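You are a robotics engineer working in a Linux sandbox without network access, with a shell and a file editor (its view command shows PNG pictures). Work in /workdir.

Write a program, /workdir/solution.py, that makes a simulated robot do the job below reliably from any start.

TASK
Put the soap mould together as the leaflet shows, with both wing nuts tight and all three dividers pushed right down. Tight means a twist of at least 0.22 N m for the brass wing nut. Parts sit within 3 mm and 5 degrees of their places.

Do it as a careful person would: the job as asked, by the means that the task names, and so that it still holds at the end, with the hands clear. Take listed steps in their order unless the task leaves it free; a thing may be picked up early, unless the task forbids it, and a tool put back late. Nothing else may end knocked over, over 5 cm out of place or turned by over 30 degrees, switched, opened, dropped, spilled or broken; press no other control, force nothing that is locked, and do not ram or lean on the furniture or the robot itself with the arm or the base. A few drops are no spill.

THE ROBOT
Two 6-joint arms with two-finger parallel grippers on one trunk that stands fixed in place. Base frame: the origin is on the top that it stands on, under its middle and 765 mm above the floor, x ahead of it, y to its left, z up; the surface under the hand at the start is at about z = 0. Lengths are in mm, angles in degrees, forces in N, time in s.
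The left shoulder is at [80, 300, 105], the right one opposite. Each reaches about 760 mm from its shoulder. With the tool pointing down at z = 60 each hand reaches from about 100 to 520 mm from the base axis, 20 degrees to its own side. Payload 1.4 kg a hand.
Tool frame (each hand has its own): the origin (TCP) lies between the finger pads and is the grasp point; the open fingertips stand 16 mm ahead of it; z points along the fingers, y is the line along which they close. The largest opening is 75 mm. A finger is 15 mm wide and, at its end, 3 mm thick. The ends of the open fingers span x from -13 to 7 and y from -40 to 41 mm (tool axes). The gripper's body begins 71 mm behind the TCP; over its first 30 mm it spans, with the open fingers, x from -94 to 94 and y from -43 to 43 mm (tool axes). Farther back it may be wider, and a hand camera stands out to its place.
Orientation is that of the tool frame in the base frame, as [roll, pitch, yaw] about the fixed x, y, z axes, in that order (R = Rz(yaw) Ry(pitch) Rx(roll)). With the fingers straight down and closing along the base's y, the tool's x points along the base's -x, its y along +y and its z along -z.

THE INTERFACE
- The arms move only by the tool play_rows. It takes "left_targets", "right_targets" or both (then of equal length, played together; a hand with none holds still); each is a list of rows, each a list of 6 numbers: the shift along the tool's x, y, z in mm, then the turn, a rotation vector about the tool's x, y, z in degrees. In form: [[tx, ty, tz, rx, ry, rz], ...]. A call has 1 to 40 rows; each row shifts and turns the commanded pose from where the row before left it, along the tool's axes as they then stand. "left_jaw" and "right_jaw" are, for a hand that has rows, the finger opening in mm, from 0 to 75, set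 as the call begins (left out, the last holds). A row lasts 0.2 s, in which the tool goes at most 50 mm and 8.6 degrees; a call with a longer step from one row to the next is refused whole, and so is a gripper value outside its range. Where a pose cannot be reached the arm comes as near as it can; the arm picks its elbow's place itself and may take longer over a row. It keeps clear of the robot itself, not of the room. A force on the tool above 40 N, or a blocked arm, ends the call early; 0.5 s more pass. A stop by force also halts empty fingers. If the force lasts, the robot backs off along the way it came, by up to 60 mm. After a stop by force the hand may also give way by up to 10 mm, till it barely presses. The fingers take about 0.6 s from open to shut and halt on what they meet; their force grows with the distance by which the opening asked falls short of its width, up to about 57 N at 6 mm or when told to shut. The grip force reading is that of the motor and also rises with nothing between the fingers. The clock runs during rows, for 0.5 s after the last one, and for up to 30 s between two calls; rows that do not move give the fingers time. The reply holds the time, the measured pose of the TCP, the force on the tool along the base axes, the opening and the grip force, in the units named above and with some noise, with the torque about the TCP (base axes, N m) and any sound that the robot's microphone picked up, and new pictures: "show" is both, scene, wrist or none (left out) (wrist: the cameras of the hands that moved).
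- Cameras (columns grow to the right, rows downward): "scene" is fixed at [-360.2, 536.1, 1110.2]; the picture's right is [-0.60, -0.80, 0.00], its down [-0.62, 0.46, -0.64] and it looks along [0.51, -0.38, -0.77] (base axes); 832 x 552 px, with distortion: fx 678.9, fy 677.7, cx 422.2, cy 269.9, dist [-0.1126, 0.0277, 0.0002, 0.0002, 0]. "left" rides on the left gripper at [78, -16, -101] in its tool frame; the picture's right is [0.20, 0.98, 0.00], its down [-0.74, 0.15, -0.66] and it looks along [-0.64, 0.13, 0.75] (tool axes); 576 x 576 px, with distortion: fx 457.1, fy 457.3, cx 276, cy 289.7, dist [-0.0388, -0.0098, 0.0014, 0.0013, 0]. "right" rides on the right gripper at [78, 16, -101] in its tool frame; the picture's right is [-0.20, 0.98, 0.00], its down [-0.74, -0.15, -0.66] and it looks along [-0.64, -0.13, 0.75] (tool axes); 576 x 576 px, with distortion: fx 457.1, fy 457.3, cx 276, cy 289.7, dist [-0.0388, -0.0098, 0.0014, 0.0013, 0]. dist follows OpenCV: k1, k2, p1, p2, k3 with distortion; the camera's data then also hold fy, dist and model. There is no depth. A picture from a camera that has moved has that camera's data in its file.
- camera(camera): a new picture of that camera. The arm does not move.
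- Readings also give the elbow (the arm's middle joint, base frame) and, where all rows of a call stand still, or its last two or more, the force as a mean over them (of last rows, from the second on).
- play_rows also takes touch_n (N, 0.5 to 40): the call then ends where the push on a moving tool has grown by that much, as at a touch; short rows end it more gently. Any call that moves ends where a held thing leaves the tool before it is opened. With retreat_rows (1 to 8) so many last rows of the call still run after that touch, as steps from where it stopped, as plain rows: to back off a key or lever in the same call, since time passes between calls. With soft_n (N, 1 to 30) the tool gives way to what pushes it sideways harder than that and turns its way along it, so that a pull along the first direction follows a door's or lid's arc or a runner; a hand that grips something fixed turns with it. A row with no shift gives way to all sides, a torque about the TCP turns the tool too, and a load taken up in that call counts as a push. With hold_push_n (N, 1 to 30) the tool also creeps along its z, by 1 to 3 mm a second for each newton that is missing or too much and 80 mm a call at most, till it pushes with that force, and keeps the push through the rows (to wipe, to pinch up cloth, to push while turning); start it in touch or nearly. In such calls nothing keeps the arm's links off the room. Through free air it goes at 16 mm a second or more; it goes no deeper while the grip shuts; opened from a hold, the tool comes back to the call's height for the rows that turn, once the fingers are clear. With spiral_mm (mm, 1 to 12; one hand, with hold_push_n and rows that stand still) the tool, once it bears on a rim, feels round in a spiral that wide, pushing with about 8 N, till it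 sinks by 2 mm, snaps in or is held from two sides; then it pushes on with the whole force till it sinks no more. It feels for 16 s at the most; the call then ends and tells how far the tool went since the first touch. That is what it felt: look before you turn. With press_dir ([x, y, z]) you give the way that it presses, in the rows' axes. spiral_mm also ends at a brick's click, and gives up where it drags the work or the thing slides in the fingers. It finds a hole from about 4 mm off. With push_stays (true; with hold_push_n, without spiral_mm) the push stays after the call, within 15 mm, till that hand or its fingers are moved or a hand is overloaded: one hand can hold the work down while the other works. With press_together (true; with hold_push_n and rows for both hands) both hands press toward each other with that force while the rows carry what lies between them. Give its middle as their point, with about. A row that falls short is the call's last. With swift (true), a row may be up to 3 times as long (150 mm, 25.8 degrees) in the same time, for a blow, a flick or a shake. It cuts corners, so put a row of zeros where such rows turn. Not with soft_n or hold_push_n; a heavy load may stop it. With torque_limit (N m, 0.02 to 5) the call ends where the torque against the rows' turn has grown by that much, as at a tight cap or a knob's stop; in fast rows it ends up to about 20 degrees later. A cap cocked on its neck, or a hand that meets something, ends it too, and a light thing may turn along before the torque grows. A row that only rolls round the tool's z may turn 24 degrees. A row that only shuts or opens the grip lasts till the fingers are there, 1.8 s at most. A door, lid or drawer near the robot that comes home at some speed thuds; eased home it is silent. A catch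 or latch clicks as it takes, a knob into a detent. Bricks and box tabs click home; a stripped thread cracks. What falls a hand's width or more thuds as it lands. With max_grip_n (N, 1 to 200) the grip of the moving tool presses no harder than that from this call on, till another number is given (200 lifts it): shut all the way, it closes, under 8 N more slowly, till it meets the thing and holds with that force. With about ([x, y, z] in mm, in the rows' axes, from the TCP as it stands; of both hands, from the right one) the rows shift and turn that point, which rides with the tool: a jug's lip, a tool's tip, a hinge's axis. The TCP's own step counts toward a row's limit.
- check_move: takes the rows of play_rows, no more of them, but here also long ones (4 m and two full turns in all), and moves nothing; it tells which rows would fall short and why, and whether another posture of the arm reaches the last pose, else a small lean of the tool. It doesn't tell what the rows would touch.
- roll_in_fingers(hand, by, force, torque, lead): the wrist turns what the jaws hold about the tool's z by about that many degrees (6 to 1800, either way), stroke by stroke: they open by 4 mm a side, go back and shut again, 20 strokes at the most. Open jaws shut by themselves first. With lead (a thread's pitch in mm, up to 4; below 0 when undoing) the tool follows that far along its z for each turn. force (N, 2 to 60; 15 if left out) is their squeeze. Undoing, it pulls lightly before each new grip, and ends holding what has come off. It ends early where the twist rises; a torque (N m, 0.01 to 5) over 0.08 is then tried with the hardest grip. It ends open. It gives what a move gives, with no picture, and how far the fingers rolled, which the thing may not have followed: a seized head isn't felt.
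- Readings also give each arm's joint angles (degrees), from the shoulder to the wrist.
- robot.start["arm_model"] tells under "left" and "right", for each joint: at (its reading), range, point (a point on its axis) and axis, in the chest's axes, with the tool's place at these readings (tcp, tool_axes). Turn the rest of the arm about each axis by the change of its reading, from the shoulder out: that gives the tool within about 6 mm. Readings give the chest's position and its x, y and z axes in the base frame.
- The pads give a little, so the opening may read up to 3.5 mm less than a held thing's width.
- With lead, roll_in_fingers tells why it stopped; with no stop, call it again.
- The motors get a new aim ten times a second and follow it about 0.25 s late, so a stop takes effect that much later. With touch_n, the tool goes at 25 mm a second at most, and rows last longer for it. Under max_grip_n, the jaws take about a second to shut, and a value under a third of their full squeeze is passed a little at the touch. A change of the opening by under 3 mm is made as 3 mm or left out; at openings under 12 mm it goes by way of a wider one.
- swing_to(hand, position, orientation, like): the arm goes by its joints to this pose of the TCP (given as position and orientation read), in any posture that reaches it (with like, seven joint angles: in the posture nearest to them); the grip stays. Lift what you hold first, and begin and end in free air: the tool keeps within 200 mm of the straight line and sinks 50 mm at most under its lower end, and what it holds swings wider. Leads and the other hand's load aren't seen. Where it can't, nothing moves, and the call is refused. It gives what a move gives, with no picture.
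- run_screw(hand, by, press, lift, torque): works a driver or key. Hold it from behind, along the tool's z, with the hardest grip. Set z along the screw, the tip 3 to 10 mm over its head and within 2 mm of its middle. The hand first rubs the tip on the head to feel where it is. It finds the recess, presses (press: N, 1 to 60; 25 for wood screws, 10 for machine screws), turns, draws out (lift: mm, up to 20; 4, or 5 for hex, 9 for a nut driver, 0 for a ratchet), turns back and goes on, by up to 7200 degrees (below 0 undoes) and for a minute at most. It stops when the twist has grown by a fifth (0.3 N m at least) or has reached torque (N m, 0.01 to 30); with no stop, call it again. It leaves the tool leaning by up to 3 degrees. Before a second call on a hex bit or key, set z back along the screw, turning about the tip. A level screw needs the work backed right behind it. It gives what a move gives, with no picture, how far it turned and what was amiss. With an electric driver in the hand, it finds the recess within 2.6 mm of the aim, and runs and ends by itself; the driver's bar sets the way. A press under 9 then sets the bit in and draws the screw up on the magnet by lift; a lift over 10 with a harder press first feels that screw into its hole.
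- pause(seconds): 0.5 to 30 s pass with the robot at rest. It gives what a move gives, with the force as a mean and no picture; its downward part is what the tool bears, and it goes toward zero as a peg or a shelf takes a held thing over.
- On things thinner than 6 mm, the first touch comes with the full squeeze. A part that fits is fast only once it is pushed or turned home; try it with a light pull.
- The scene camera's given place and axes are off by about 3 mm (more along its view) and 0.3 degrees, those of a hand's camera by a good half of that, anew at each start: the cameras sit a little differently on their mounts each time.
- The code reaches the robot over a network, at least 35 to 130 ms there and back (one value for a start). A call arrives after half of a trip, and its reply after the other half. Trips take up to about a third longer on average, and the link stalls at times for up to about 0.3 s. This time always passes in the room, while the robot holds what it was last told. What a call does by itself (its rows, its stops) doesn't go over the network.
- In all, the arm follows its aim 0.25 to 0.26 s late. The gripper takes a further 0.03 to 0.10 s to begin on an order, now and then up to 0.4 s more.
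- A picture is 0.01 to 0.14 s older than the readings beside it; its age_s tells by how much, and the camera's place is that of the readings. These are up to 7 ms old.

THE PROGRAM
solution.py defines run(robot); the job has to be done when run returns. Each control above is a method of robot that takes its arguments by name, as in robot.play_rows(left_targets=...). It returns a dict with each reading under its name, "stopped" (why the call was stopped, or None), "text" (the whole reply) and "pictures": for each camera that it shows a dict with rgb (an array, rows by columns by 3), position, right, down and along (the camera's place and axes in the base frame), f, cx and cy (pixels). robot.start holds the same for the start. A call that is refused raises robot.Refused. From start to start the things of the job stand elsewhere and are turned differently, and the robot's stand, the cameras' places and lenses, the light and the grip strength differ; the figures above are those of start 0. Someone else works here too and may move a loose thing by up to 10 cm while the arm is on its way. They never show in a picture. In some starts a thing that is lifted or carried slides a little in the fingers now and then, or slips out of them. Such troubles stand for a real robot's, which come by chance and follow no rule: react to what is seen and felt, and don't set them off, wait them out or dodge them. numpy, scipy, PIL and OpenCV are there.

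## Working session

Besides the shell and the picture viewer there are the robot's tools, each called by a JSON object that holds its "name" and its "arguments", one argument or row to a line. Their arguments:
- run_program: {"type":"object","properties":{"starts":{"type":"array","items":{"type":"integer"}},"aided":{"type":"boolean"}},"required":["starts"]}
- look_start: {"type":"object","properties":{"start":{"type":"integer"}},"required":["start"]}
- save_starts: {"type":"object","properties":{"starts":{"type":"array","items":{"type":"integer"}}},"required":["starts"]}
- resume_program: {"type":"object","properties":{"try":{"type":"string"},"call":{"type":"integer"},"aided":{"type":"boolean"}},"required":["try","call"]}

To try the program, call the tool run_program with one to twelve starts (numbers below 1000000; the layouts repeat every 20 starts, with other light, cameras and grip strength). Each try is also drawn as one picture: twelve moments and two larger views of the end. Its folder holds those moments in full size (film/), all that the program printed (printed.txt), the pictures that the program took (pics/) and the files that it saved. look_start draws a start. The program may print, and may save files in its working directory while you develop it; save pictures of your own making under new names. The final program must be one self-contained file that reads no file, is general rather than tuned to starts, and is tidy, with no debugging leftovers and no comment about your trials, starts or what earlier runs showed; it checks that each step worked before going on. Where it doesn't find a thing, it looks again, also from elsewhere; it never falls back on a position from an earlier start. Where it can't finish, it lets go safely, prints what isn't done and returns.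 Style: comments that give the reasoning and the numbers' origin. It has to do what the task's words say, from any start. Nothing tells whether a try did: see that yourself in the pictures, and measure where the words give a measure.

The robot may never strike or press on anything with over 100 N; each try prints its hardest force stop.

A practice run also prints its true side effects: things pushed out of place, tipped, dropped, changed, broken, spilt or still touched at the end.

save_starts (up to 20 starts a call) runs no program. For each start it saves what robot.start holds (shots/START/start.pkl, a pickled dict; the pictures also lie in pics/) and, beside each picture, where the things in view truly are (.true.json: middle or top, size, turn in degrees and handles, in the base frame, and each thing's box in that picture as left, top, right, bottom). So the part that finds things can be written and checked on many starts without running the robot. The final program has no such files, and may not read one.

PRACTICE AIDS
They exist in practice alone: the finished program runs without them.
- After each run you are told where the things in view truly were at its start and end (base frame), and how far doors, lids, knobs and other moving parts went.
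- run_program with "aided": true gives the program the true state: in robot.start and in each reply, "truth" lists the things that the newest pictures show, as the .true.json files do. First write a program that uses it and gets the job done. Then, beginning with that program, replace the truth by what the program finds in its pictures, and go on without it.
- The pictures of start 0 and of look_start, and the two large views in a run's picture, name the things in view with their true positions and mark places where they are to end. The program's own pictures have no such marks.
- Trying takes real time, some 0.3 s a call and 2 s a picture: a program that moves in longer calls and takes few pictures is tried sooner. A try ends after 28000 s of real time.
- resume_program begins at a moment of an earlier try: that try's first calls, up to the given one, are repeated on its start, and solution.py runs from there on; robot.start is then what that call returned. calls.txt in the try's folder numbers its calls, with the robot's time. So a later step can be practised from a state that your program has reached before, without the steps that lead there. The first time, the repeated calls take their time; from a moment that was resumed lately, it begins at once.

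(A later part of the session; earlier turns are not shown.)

```bash
cd /workdir && wc -l src/*.py && cat src/80_job.py
```

```text
     2 src/00_head.py
   101 src/10_geometry.py
    62 src/20_kinematics.py
   226 src/30_shapes.py
   412 src/40_vision.py
   326 src/50_world.py
   404 src/60_arm.py
   417 src/70_grasps.py
   689 src/80_job.py
  2639 total

# ----------------------------------------------------------------------------
# The job
# ----------------------------------------------------------------------------

class Descent:
    """Lowers a held part onto a pose, which `target` tells anew after each picture.

    Friction leaves the soft joints a few millimetres off their aim, by much the same
    each time that they go the same way; so the aim is offset by what the readings show.
    """

    def __init__(self, arm, target):
        self.arm, self.part, self.target = arm, arm.load, target
        self.offset = np.zeros(6)

    def tool(self, height, offset=(0,) * 6):
        return self.target() @ shift(z=height) @ to_pose(offset) @ inverse(self.part.relative())

    def error(self):
        return to_vector(inverse(self.target()) @ self.part.pose())

    def height(self):
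        return self.error()[2]

    def move(self, height, step=3.0):
        self.arm.move(self.arm.steps(self.tool(height, self.offset), step))
        dev("   move", height, self.error(), self.arm.limb.force, self.offset)  # dev

    def learn(self, gain):
        limit = np.array([4, 4, 0, 1, 1, 1])
        self.offset = np.clip(self.offset - gain * self.error(), -limit, limit)

    def near(self, height):
        """Comes down to just over a height, in steps from which it learns."""
        for above, gain in ((7.0, 0.8), (3.5, 0.6), (0.5, 0.5)):
            if self.height() > height + above + 2.5:
                self.move(height + above, 5 if above > 5 else 2)
                self.learn(gain)


class Screwing:
    """Screws down a nut that sits on its stud: half a turn by the wing tips, let go, swing back, and so on."""

    TWIST = 0.30        # N m: a third more than asked; from about 0.4 the wings slip in the fingers
    OPEN = 66.0         # the fingers pass the wings by 10 mm

    def __init__(self, arms, world, nut):
        self.world, self.nut = world, nut
        self.arm = min(arms, key=lambda arm: norm(foot(arm.side)[:3, 3] - nut.middle()))
        self.stud = shift(np.copysign(STUD_X, nut.relative()[0, 3]), 0, WALL_TOP)
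        self.offset = np.zeros(3)       # what the arm needs on top of a position to come to it
        self.yaws = self.choose_arc()

    def state(self):
        """The nut's turn, and its height over the lug."""
        T = inverse(self.stud) @ self.nut.relative()
        return yaw_of(T), np.clip(T[2, 3], 0, NUT_BITES)

    def note(self, yaw, height):
        self.nut.place(self.world.base, self.stud @ shift(z=height) @ turn(Z, yaw), sigmas(0.4, 0.5, 0.5, 2))

    def tool(self, yaw, height):
        return self.world.base.pose() @ self.stud @ shift(z=height) @ turn(Z, yaw) @ self.grasp

    def reached(self, yaw):
        """The turn (near that one) and the height at which the hand is."""
        T = inverse(self.tool(yaw, 0) @ inverse(self.grasp)) @ self.arm.pose() @ inverse(self.grasp)
        return yaw + yaw_of(T), T[2, 3]

    def room(self, q):
        """For postures: the degrees left to the joints' ends, with 3 mm of room from the robot counted as one."""
        gaps = np.minimum(self.arm.own_gap(q, self.OPEN), self.arm.gap_to_other(q, Arm.PARKED, self.OPEN) - 12)
        return np.minimum(joint_margin(q), np.nan_to_num(gaps) / 3) - 20 * self.arm.shuns(q)

    def choose_arc(self):
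        """Picks the hand's lean, and 195 degrees of turn, that leave the joints and the robot's body most room."""
        arm, yaws, best = self.arm, np.arange(0, 560, 5.0), (-np.inf,)
        for lean in (0, -7, 7, -14, 14, -21, 21):
            # With the wing tips 10 mm ahead of the TCP, the fingertips stay 6 mm or more over the lug.
            self.grasp = shift(z=WING_TIP[1]) @ turn(X, lean) @ turn(Z, 90) @ pinch(-2.5, 10)
            room = self.room(arm.limb.solve(self.tool(yaws, NUT_BITES)))
            room = np.lib.stride_tricks.sliding_window_view(room, 40).min(1)
            first = np.argmax(room)
            best = max(best, (min(room[first], 12) - abs(lean) / 7, self.grasp, yaws[first:first + 40]), key=lambda b: b[0])
        dev("arc", best[0], tilt_of(best[1] @ DOWN), best[2][0])  # dev
        self.grasp = best[1]
        return best[2]

    def arc(self, start, end, height, rate):
        yaws = np.linspace(start, end, int(abs(end - start) / rate) + 2)[1:]
        return list(self.arm.as_read(shift(*self.offset) @ self.tool(yaws, height)))

    def look(self):
        """Measures where the mould has got to, for each stroke may shift it, and how the wings stand."""
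        arm, nut, base = self.arm, self.nut, self.world.base
        base.loosen(sigmas(1.5, 0, 0, 0.6))
        shown, share = arm.snap([nut])[nut]
        if base.suspect:
            raise Trouble("the base isn't where it was")
        if shown > World.ENOUGH and share < World.FITS + 0.1:
            yaw, height = self.state()
            poses = base.pose() @ self.stud @ shift(z=height) @ turn(Z, np.arange(0, 180, 12.0))
            found = Hunt(self.world, nut).choose(self.world.view(arm.name, arm.picture), poses, sigmas(0.7, 1.5, 1, 7))
            self.note(yaw_of(inverse(base.pose()) @ nut.pose()) if found else yaw, height)
            nut.suspect &= not (found or nut.fast)
            dev("  wings", found, yaw, self.state())  # dev
            if nut.suspect:
                raise Trouble("the nut isn't on its stud")

    def come_down(self):
        """Lowers the open hand round the nut, at the turn where the arm reaches highest."""
        arm = self.arm
        arm.other.park()
        q = arm.limb.solve(self.tool(self.yaws, LIFT))
        best = np.argmax(self.room(q).clip(max=10) + self.yaws / 200)
        arm.travel(q[best], self.OPEN)
        self.look()
        arm.go(self.tool(self.yaws[best], self.state()[1]), step=6)
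        return self.yaws[best]

    def swing(self, yaw, height):
        """Opens the hand and turns it round the nut; the still rows give the fingers time."""
        self.arm.move([self.arm.aim] * 4 + self.arc(self.here, yaw, height, 15), self.OPEN, swift=True)
        self.here = yaw

    def regrip(self, look):
        """Swings back as far as the arc allows and takes the wings again."""
        arm, first = self.arm, self.yaws[0] + 12
        for again in (False, True):
            yaw, height = self.state()
            if not again or abs((yaw - self.here + 90) % 180 - 90) > 6:
                self.swing(first + (yaw - first) % 180, height)
                self.offset[2] += 0.6 * (height - self.reached(self.here)[1])
                if look and not again:
                    self.look()
        arm.set_jaw(0)
        if not self.holds_wings():
            raise Trouble("the fingers miss the nut's wings")

    def holds_wings(self):
        return abs(self.arm.limb.opening + 1 - 2 * WING_TIP[0]) < 2.5

    def stroke(self, degrees, rate):
        """Turns the nut on, by `rate` degrees a row, and returns whether it resisted: the twist rose, or the wings slipped."""
        arm, (_, height), end = self.arm, self.state(), max(self.here - degrees, self.yaws[0])
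        # Aiming 2 mm low presses with about 4 N: the thread catches, and the mould stays down.
        stopped = arm.play(self.arc(self.here, end, height - 2, rate) + self.arc(end, end, height - 2, 1) * 2,
                           torque_limit=self.TWIST)
        yaw = self.reached((self.here + end) / 2)[0]
        height -= PITCH * (self.here - yaw) / 360
        dev("  stroke", self.here - yaw, self.reached(yaw)[1], height, arm.limb.opening, arm.limb.force, arm.limb.torque[2])  # dev
        self.note(yaw, height)
        self.here = yaw if stopped else end
        if stopped:
            self.offset = (arm.pose() - self.tool(yaw, height - 1))[:3, 3]      # a stop resets the command
        if height < NUT_BITES - PITCH:
            for part in [self.nut] + self.world.of("side") + self.world.of("end"):
                part.fast = True
        return bool(stopped)

    def run(self):
        """The nut counts as tight when it has resisted twice running, the second time against a slow turn."""
        entry = self.here = self.come_down()
        stops = 0
        # 11 half turns bring it down, and the thread may take two more to catch.
        for number in range(24):
            if not (stops and self.holds_wings() and self.here > self.yaws[0] + 35):
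                self.regrip(look=number % 2 == 1 or stops)
            stops = stops + 1 if (self.stroke(70, 2.5) if stops else self.stroke(200, 8.2)) else 0
            if stops == 2:
                break
        self.swing(entry, 2)
        self.arm.go(self.tool(entry, LIFT), step=8)
        self.look()
        dev("tight", stops / 100, self.state(), to_vector(self.world.base.pose()))  # dev
        if stops < 2 or self.state()[1] > 4:
            raise Trouble("the nut doesn't screw down")
        self.nut.home = True


class Job:
    # Where the boards, the base and the leaflet are looked for first: x, y, and the usual turn.
    AREAS = {"right board": ((200, 440), (-380, -80), 0), "left board": ((200, 480), (180, 480), 0),
             "base": ((200, 380), (-100, 220), 90), "leaflet": ((470, 680), (-120, 240), 90)}

    def __init__(self, robot):
        self.robot, self.world = robot, World(robot.start)
        self.left, self.right = self.arms = [Arm(robot, self.world, name) for name in ("left", "right")]
        self.left.other, self.right.other = self.right, self.left
        self.misses = collections.Counter()     # failed grips on each part since it was last moved
        self.presses = collections.Counter()    # how often the fingertips have pressed each divider

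    def find(self, view, body):
        """Looks for a large thing all over its area of the overview."""
        xs, ys, yaw = self.AREAS[body.kind]
        x, y = grid(np.arange(*xs, 7.0), np.arange(*ys, 7.0))
        hunt = Hunt(self.world, body)
        poses = hunt.guess(view, turn(Z, yaw + np.arange(-20, 21, 4.0)), np.c_[x, y, 0 * x], 12, 5)
        body.suspect = not hunt.choose(view, poses, sigmas(6, 0.3, 0.05, 2.5))
        for b in hunt.group:
            b.known = True
        dev("find", body.kind, to_vector(body.pose()), body.suspect)  # dev

    def park(self):
        """Parks both arms; one that is hemmed in by the other goes second."""
        for arm in self.arms + self.arms[:1]:
            with contextlib.suppress(NoWay):
                arm.park()

    def overview(self):
        return self.robot.camera(camera="scene")["pictures"]["scene"]

    def survey(self):
        """Finds the large things. Seeing them from several postures also tells where the arms truly are."""
        world, pictures = self.world, self.robot.start["pictures"]
        view = world.view("scene", pictures["scene"])
        large = (world.right_board, world.left_board, world.base, world.leaflet)
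        for body in large:
            self.find(view, body)
        world.see(view)
        for arm in self.arms:
            world.see(world.view(arm.name, pictures[arm.name]))
        self.park()
        # With the arms out of the way, what they hid shows better.
        view = world.view("scene", self.overview())
        for body in large:
            if body.suspect:
                self.find(view, body)
        for arm in self.arms:
            arm.snap()
        world.see(view)
        for arm, board in ((self.left, world.left_board), (self.right, world.right_board)):
            arm.look_at(world.base.middle(), [world.base], 300)
            arm.look_at(board.middle(), [board], 260)
        # The nuts lie loose; the search for them begins at the free end of their board.
        for nut in world.of("nut"):
            nut.place(None, world.right_board.pose() @ shift(-100, 30, BOARD_TOP), np.zeros(6))

    def visit(self, body, place, unlike=(), placed=True):
        """Looks closely at a place with the nearer free hand; if the body is `placed` there, so that it shows well.

        Returns that arm and the verdicts, or two None.
        """
        distance = np.clip(140 + body.shape.radius, 170, 280) if body.known or body.kind == "nut" else 270
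        for arm in sorted(self.arms, key=lambda arm: -arm.side * place[1]):
            verdict = None if arm.load else arm.look_at(place, [body] * placed, distance, unlike)
            if verdict is not None:
                return arm, verdict
        return None, None

    def confirm(self, body, unlike=()):
        """Whether a close look, or else a second one from another side, bears out where a thing is thought to be."""
        for _ in range(2):
            arm, verdict = self.visit(body, body.middle(), unlike)
            if arm is None:
                return not body.suspect
            if verdict[body][1] > self.world.FITS + 0.07:
                return True
            unlike = [*unlike, arm.line_of_sight(body.middle())]
        return False

    def examine(self, body, place, patience=1):
        """Whether a lost thing turns up near a place; it gives up after `patience` looks that show nothing."""
        hunt, first, unlike, votes = Hunt(self.world, body), place, [], 0
        while patience and len(unlike) < 5:
            arm, _ = self.visit(body, place, unlike, votes > 0)
            if arm is None:
                break
            votes = hunt.add(arm.name, arm.picture, place)
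            if votes > 1:
                body.known = True
                self.world.see(self.world.view(arm.name, arm.picture), [body])
                dev("found", body.kind, body.middle(), tilt_of(body.pose()))  # dev
                return True
            patience -= votes < 1
            place = body.middle() if votes > 0 else first
            unlike.append(arm.line_of_sight(place))
        body.place(None, shift(*(first - body.shape.middle)), np.zeros(6))
        return False

    def haunts(self, body):
        """Where to look for a lost thing, and how patiently: where it was, where the overview hints, then all over."""
        last = body.middle() * (1, 1, 0) + (0, 0, 20)
        yield last, 2
        self.park()
        Hunt(self.world, body).add("scene", self.overview(), last)
        yield body.middle(), 2
        x, y = grid((130, 280, 430), np.arange(-450, 451, 150.0))
        for place in sorted(np.c_[x, y, 0 * x + 20], key=lambda place: norm(place - last)):
            yield place, 1
        yield last, 3

    def search(self, body):
        """Finds a thing anew."""
        body.known, body.seat, body.home = False, None, False
        if not any(self.examine(body, *haunt) for haunt in self.haunts(body)):
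            raise Trouble(f"the {body.kind} is lost")
        if body.kind in GRASPS:
            self.note_seat(body)

    def note_seat(self, part):
        """If a part stands in one of its seats, it rides on the base from now on. Returns whether it does."""
< truncated lines 315-395 >
...y have rocked or rolled since it was seen.
            part.place(None, shift(z=np.clip(self.world.sinking(part), -4, 4)) @ part.pose(), sigmas(2, 0.7, 0, 2))
            part.loosen((0, 0, 0, 10, 2, 4), part.pose() @ shift(z=9))
        self.seize(part, hold, way, [12])
        arm.go(shift(z=lift) @ arm.pose(), step=8)
        arm.rise_clear()
        self.check_load(arm)

    def pass_over(self, carry):
        """Passes the load to the other hand."""
        giver, heir, hold = carry.hold.arm, carry.heir.arm, carry.heir
        part, away = giver.load, shift(z=-Meeting.AWAY)
        heir.park()
        giver.travel(giver.limb.solve(carry.place @ inverse(part.relative())))
        self.check_load(giver)
        carry.hold.grasp = inverse(part.relative())
        if np.isinf(Meeting(part, carry.hold, hold).tightness(4.5)):
            raise Trouble(f"the {part.kind} has slid in the fingers")
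        heir.travel(heir.limb.solve(part.pose() @ hold.grasp @ away), hold.opening)
        try:
            self.seize(part, hold, -heir.pose()[:3, 2], [35, 12])
            giver.load = None
        finally:
            leaver = giver if heir.load else heir
            leaver.set_jaw(min(giver.limb.opening + 1 + LEAVE_GAP, 75) if heir.load else hold.opening)
            leaver.go(leaver.pose() @ away, step=8)
        self.check_load(heir)

    def hover(self, arm, seat):
        """Brings the part over its seat, with the other hand watching if it can. Returns the arms that see it."""
        part = arm.load
        descent = Descent(arm, lambda: self.world.base.pose() @ seat)
        entry = ENTRY[part.kind]
        arm.require(arm.limb.solve(descent.tool(0)))
        arm.travel(arm.limb.solve(descent.tool(entry + HOVER)))
        self.check_load(arm)
        target = descent.target()[:3, 3] + (0, 0, entry)
        watched = arm.other.look_at(target, [part, self.world.base], 200 if part.kind == "nut" else 240,
                                    [arm.line_of_sight(target)], [arm.limb.solve(descent.tool(0))]) is not None
        if self.world.base.suspect:
            raise Trouble("the base isn't where it was")
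        dev("hover", descent.error(), "in hand", to_vector(part.relative()))  # dev
        return descent, [arm, arm.other][:1 + watched]

    def look(self, eyes, part):
        for arm in eyes:
            arm.snap([part])

    def insert(self, arm, seat, for_good):
        """Lowers the load into a seat. Where it lands on a rim instead, it is lifted a little and aimed anew."""
        part, world = arm.load, self.world
        descent, eyes = self.hover(arm, seat)
        checkpoint(self, "hover", arm=arm, seat=seat)  # dev
        gates, pecks, divider = list(GATES[part.kind]), 0, part.kind in ("long", "short")
        while True:
            if gates:
                descent.near(gates[0])
            # 8 mm beyond a rim, the soft arm presses with under 25 N.
            goal = max(gates.pop(0) - 8 if gates else descent.height() - 14, 6 if divider else -6)
            descent.move(goal)
            height = descent.height()
            if divider and height < SNUG:
                break
            if 1 < height < goal + 5:
                continue
            if height < 3.5:
                world.base.loosen(sigmas(0.5, 0, 0, 0.2))
                part.loosen((0.7, 0.3, 0.7, 0.5, 1, 0.5), shift())
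                self.look(eyes[::-1], part)
                dev("down?", descent.error())  # dev
                if proud(part, descent.error()) < 2.5:
                    break
            pecks += 1
            if pecks > 12:
                raise Trouble(f"the {part.kind} doesn't go in")
            gates.insert(0, max(height, 4))
            descent.learn(0.4)
            if pecks > 2:
                descent.offset[:2] += arm.random.normal(0, 0.5, 2)
            descent.move(gates[0] + 9)
            if pecks % 3 == 0:
                world.base.loosen(sigmas(1, 0, 0, 0.3))
                part.loosen((0.7, 0.3, 0.7, 0.5, 1, 0.5), shift())
                self.look(eyes, part)
        if divider and for_good:
            arm.bear_down()
        self.release(arm, world.base)
        self.look(eyes, part)
        dev("seated", descent.error(), pecks)  # dev
        if part.suspect or not self.note_seat(part):
            part.known = False
            raise Trouble(f"the {part.kind} doesn't sit right")

    def press_home(self, part):
        """Presses a divider that stands proud with the shut fingertips, on the higher half of its upper edge."""
        length, top = part.shape.corners[:, [0, 2]].max(0)
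        spot = lambda: part.pose() @ shift(length * np.clip(40 * part.pose()[2, 0], -0.55, 0.55), 0, top)
        costs = [awkwardness(arm, arm.terrain(), shift(z=3) @ spot()[None], PRESSERS, 0, [shift(z=LIFT) @ spot()[None]])[0]
                 for arm in self.arms]
        side, number = np.unravel_index(np.argmin(costs), np.shape(costs))
        arm, hand = self.arms[side], PRESSERS.poses[number]
        self.presses[part] += 1
        if np.isfinite(np.min(costs)):
            dev("press", part.kind, arm.name, np.min(costs), to_vector(part.relative()))  # dev
            arm.travel(arm.limb.solve(shift(z=LIFT) @ spot() @ hand), 60)
            self.expect(arm, part)
            arm.set_jaw(0)
            arm.go(shift(z=4) @ spot() @ hand, 1.5, step=6)
            arm.bear_down()
            arm.go(shift(z=LIFT) @ spot() @ hand, step=8)
        self.measure(part)

    def measure(self, part):
        """Looks how far down a divider is."""
        part.loosen(sigmas(0.5, 1.5 + 3 * (not part.home), 1.5, 0.3))
        if not (self.confirm(part) and self.note_seat(part)):
            self.search(part)
        dev("measured", part.kind, part.seat, part.home, to_vector(part.relative()))  # dev

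    def release(self, arm, support):
        part = arm.load
        arm.play(arm.steps(shift(z=-1) @ arm.pose(), 3))
        part.place(support, inverse(support.pose()) @ part.pose() if support else part.pose(), sigmas(1.5, 1.5, 1.5, 1))
        arm.load = None
        arm.set_jaw(min(arm.limb.opening + 1 + LEAVE_GAP, 75))
        arm.go(shift(z=LIFT) @ arm.pose(), step=8)

    def set_down(self, arm, place):
        part = arm.load
        floor = apply(place, part.shape.corners)[:, 2].min()
        tool = lambda height: shift(z=height) @ place @ inverse(part.relative())
        height = lambda: apply(part.pose(), part.shape.corners)[:, 2].min() - floor
        arm.require(arm.limb.solve(tool(0)))
        arm.travel(arm.limb.solve(tool(LIFT - 10)))
        if part.known:
            self.check_load(arm)
        arm.go(tool(6), step=6)
        for _ in range(6):
            before = height()
            arm.play(arm.steps(tool(before - 4), 2))
            dev("lower", height(), arm.limb.force)  # dev
            if height() > before - 1.5 or height() < -1:
                break
        self.release(arm, None)
        if part.kind == "nut":
            part.known = False      # it rocks as it comes to rest, so it is looked for anew
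        elif part.known:
            arm.snap([part])
        dev("  set down", to_vector(inverse(place) @ part.pose()), tilt_of(part.pose()))  # dev

    def let_go(self, arm):
        """Puts the load down however it is held, at a near spot where it gets lowest; it may tip over there."""
        part = arm.load
        points = np.vstack([hand_points(arm.side, arm.limb.opening + TAKE_GAP), arm.load_points(250)])
        x, y = handy_spots(20.0)
        spot, yaw = grid(range(len(x)), (0, -30, 30, -60, 60, 90))
        tools = shift(x[spot], y[spot]) @ turn(Z, yaw) @ shift(*-arm.pose()[:2, 3]) @ arm.pose()
        points = apply(tools, points)
        terrain = arm.terrain()
        drop, roomy = ((points[..., 2] - terrain.under(points, margin)).min(1) for margin in (3, 30))
        q = arm.limb.solve(shift(z=-drop) @ tools)
        merit = drop + roomy - 0.05 * norm(tools[:, :2, 3] - arm.pose()[:2, 3], axis=1)
        possible = (joint_margin(q) > 8) & (arm.own_gap(q) > 25) & (arm.link_gap(q, terrain) > 10) & ~arm.shuns(q)
        best = np.argmax(np.where(possible, merit, -np.inf))
        part.known = False
        self.set_down(arm, shift(z=-drop[best]) @ tools[best] @ part.relative())

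    def push(self, plan):
        """Pushes a loose part to a better spot with the fingertips. Returns whether there was a way to."""
        part = plan.part
        arm, first, way = plan.push(self.left.random)
        if arm:
            dev("push", part.kind, arm.name, to_vector(first), way)  # dev
            arm.require(arm.limb.solve(first))
            arm.travel(arm.limb.solve(shift(z=LIFT) @ first), PUSHERS.width)
            arm.snap()
            part.known, self.misses[part] = False, 0
            arm.go(first, 2, step=5)
            arm.go(shift(*way) @ first, step=5)
            part.place(None, shift(*(0.8 * way)) @ part.pose(), np.zeros(6))
            arm.go(shift(*way) @ shift(z=LIFT) @ first, step=8)
        return arm is not None

    def choose(self, kind, number):
        """Picks the part for a seat, and the first carry. One that lies on the base is in the way, and goes first."""
        world, options = self.world, []
        parts = [part for part in world.of(kind) if part.seat is None]
        base = inverse(world.base.pose())
        on_base = [part for part in parts
                   if (np.abs(apply(base @ part.pose(), part.shape.points)[:, :2]) < (140, 85)).all(1).any()]
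        moves = [(part, number, 0) for part in on_base or parts]
        if (kind, number) == ("short", 1):
            # A short divider can't be stood on the table, but it can wait for another grasp in the near seat.
            near = [part for part in world.of(kind) if part.seat == 0]
            moves += [(part, 1, Plan.HOP) for part in near if not part.home]
            moves += [(part, 0, Plan.HOP) for part in on_base or parts if not near]
        for part, seat, extra in moves:
            plan = Plan(self.arms, world, part, seats_of(kind)[seat])
            carry = plan.from_rest()
            options.append((carry.cost + extra, plan, carry))
        return min(options, key=lambda option: option[0])[1:]

    def fit(self, kind, number):
        """Makes one move toward filling a seat: a carry, or the screwing or pressing down of what stands there."""
        world = self.world
        part = next((part for part in world.of(kind) if part.seat == number), None)
        if part and kind == "nut":
            return Screwing(self.arms, world, part).run()
        if part:
            return self.press_home(part)
        arm = next((arm for arm in self.arms if arm.load), None)
        if arm and arm.load.kind != kind:
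            self.let_go(arm)
            return
        if arm:
            plan = Plan(self.arms, world, arm.load, seats_of(kind)[number])
        else:
            plan, carry = self.choose(kind, number)
            hopeless = carry.cost > Plan.PUSH or self.misses[plan.part] > 1
            if hopeless and plan.part.parent is None and self.push(plan):
                return
            if not np.isfinite(carry.cost):
                plan.part.suspect = True
                raise Trouble(f"no way to bring the {kind} to its place")
            arm = carry.hold.arm
            dev("carry", kind, arm.name, carry.cost, carry.seat is not None, to_vector(carry.hold.grasp), to_vector(carry.place))  # dev
            self.take(plan.part, carry.hold)
        carry = plan.from_hand(arm)
        dev("held", carry.cost, carry.seat is not None, carry.heir is not None, to_vector(carry.hold.grasp), to_vector(carry.place))  # dev
        if not np.isfinite(carry.cost):
            self.let_go(arm)
        elif carry.heir:
            self.pass_over(carry)
        elif carry.seat is None:
            self.set_down(arm, carry.place)
        else:
            self.insert(arm, carry.seat, np.array_equal(plan.seats, seats_of(kind)[number]))

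    def open_steps(self):
        """The leaflet's steps that are still to do. The far short divider goes first, for it may need the near seat."""
        steps = [("side", 0), ("side", 1), ("end", 0), ("end", 1), ("nut", 0), ("nut", 1), ("long", 0), ("short", 1), ("short", 0)]
        return [(kind, number) for kind, number in steps
                if not any(part.seat == number and part.home for part in self.world.of(kind))]

    def recover(self):
        """After trouble: the hands let go of all but their loads and rise clear; a load that sits badly is put down."""
        for arm in self.arms:
            if not arm.load and arm.jaw < 1:
                arm.set_jaw(min(arm.limb.opening + 10, 75))
            arm.rise_clear()
            if arm.load and not arm.load.known:
                self.let_go(arm)

    def assemble(self):
        """Works through the steps. After any trouble it looks again and plans afresh from what it finds."""
        tries, stuck = collections.Counter(), False
        while self.open_steps():
            step = self.open_steps()[0]
            # What was in an arm's way a while ago needn't be any longer.
            if tries[step] % 5 == 0:
                for arm in self.arms:
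                    arm.refused = arm.refused[:0]
            tries[step] += 1
            if tries[step] > 25:
                raise Trouble(f"the {step[0]} can't be fitted")
            try:
                if stuck:
                    self.recover()
                stuck = False
                self.review()
                if step in self.open_steps()[:1]:
                    self.fit(*step)
                # The short dividers ride on the long one, so if they are still down at the end, all three are.
                for part in [] if self.open_steps() else self.world.of("short"):
                    self.measure(part)
            except Trouble as trouble:
                dev("TROUBLE", trouble)  # dev
                stuck = True
            checkpoint(self, step[0] + "_stuck" * stuck)  # dev

    def finish(self):
        """Leaves the hands empty and clear, and says what isn't done."""
        with contextlib.suppress(Trouble):
            self.recover()
        for arm in self.arms:
            with contextlib.suppress(Trouble):
                if arm.load:
                    self.let_go(arm)
        with contextlib.suppress(Trouble):
            self.park()
        undone = ", ".join(f"{kind} {number + 1}" for kind, number in self.open_steps())
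        print(f"Not done: {undone}." if undone else "The mould is together.")

    def run(self):
        try:
            if not self.world.base.known:
                self.survey()
                checkpoint(self, "survey")  # dev
            self.assemble()
        except (Trouble, self.robot.Refused) as trouble:
            print(f"Giving up: {trouble}.")
        self.finish()


def run(robot):
    Job(robot).run()
```

```bash
cd /workdir && sed -n 312,398p src/80_job.py
```

```text
                kept = (0, 0, 1, 0, 0, 1) if nut else (1, 0.5, not part.home, 0, not part.home, 0)
                part.place(base, seat @ to_pose(error * kept), sigmas(0.4, 0.7, 1, 2) if nut else sigmas(0.4, 0.4, 0.3, 0.1))
                self.world.of("long")[0].fast |= part.kind == "short"
                return True
        return False

    def review(self):
        """Makes sure of every thing that is missing or that a picture has cast doubt on."""
        for body in self.world.bodies:
            if body is not self.world.leaflet and body not in (self.left.load, self.right.load):
                doubtful = body.suspect and not body.fast
                if not body.known or (doubtful and (body.kind == "nut" or not self.confirm(body))):
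                    self.search(body)
                body.suspect = False

    def expect(self, arm, body):
        """Takes a picture, which must show the thing where it is thought to be."""
        if arm.snap([body])[body][1] < self.world.FITS:
            body.suspect = True
            raise Trouble(f"the {body.kind} isn't where it was")

    def seize(self, part, hold, way, stages):
        """Brings the open hand in along a direction, looking from each of these distances, and shuts it on the part."""
        arm, terrain = hold.arm, hold.arm.terrain(without=part)
        for distance in (*stages, 0):
            self.expect(arm, part)
            # The part may prove to lie a little lower or more aslant than the plan took it to.
            points = apply(part.pose() @ hold.grasp, hand_points(arm.side, hold.opening))
            dip = (terrain.under(points) + 1 - points[:, 2]).max().clip(0)
            if dip > 5:
                raise Trouble(f"the {part.kind} has shifted")
            grasp = shift(z=dip) @ part.pose() @ hold.grasp
            arm.go(shift(*(distance * way)) @ grasp, 1.5 if hold.press or not distance else None, step=8 if distance else 4)
        if hold.press:
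            arm.move(arm.steps(shift(*(-hold.press * way)) @ grasp, 2))
        off = to_vector(inverse(part.pose() @ hold.grasp) @ arm.pose())
        arm.set_jaw(0)
        dev("gripped", off, arm.limb.opening, "tilt", tilt_of(arm.pose() @ DOWN), "sink", self.world.sinking(part), arm.limb.force[2])  # dev
        # The pads give, so the opening reads a little under the width.
        if abs(arm.limb.opening + 1.2 - hold.width) > 2.4 + hold.slack:
            self.misses[part] += 1
            part.suspect = True
            raise Trouble(f"the grip on the {part.kind} is {arm.limb.opening} mm wide")
        self.misses[part] = 0
        # The pads centre the part, and square it up if it has flat faces.
        flat = part.kind != "nut"
        off *= (1, 0, 1, 0, 1, 0) if flat else (1, 0, 1, 1, 1, 1)
        if isinstance(part.parent, Body):
            part.parent.loosen(sigmas(0.7, 0, 0, 0.3))
        part.place(arm.limb.tool, inverse(hold.grasp @ to_pose(off)), np.zeros(6))
        part.loosen((1.2, 0.4, 1.2, 0.8 if hold.width < 50 else 2.5, 1.2, 0.8) if flat else (1.5, 0.4, 1.5, 4, 10, 4), shift())
        arm.load, arm.grip, part.seat, part.home = part, arm.limb.opening, None, False

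    def check_load(self, arm):
        """Measures anew how the part sits in the hand, for it may have slid between the pads."""
        part = arm.load
        part.loosen((3, 0.1, 3, 0.2, 4, 0.2), shift())
        shown, share = arm.snap([part])[part]
        if shown > World.ENOUGH and share < World.FITS + 0.05:
            part.loosen((7, 0.5, 7, 2, 12, 2), shift())
            self.world.see(self.world.view(arm.name, arm.picture), [part])
            if part.suspect:
                part.known = False
                raise Trouble(f"the {part.kind} has slid in the fingers")

    def take(self, part, hold):
        """Picks a part up. The hand comes from above, but along the faces that it will pinch."""
        arm, lift, grasp = hold.arm, lift_of(self.world, part), part.pose() @ hold.grasp
        way = unit(UP - grasp[2, 1] * grasp[:3, 1])
        arm.require(arm.limb.solve(grasp))
        arm.travel(arm.limb.solve(shift(*(LIFT * way)) @ grasp), hold.opening)
        if part.kind == "nut":
            # Its height is known best from what it rests on; it may have rocked or rolled since it was seen.
            part.place(None, shift(z=np.clip(self.world.sinking(part), -4, 4)) @ part.pose(), sigmas(2, 0.7, 0, 2))
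            part.loosen((0, 0, 0, 10, 2, 4), part.pose() @ shift(z=9))
        self.seize(part, hold, way, [12])
        arm.go(shift(z=lift) @ arm.pose(), step=8)
        arm.rise_clear()
        self.check_load(arm)

    def pass_over(self, carry):
        """Passes the load to the other hand."""
        giver, heir, hold = carry.hold.arm, carry.heir.arm, carry.heir
        part, away = giver.load, shift(z=-Meeting.AWAY)
        heir.park()
        giver.travel(giver.limb.solve(carry.place @ inverse(part.relative())))
        self.check_load(giver)
```

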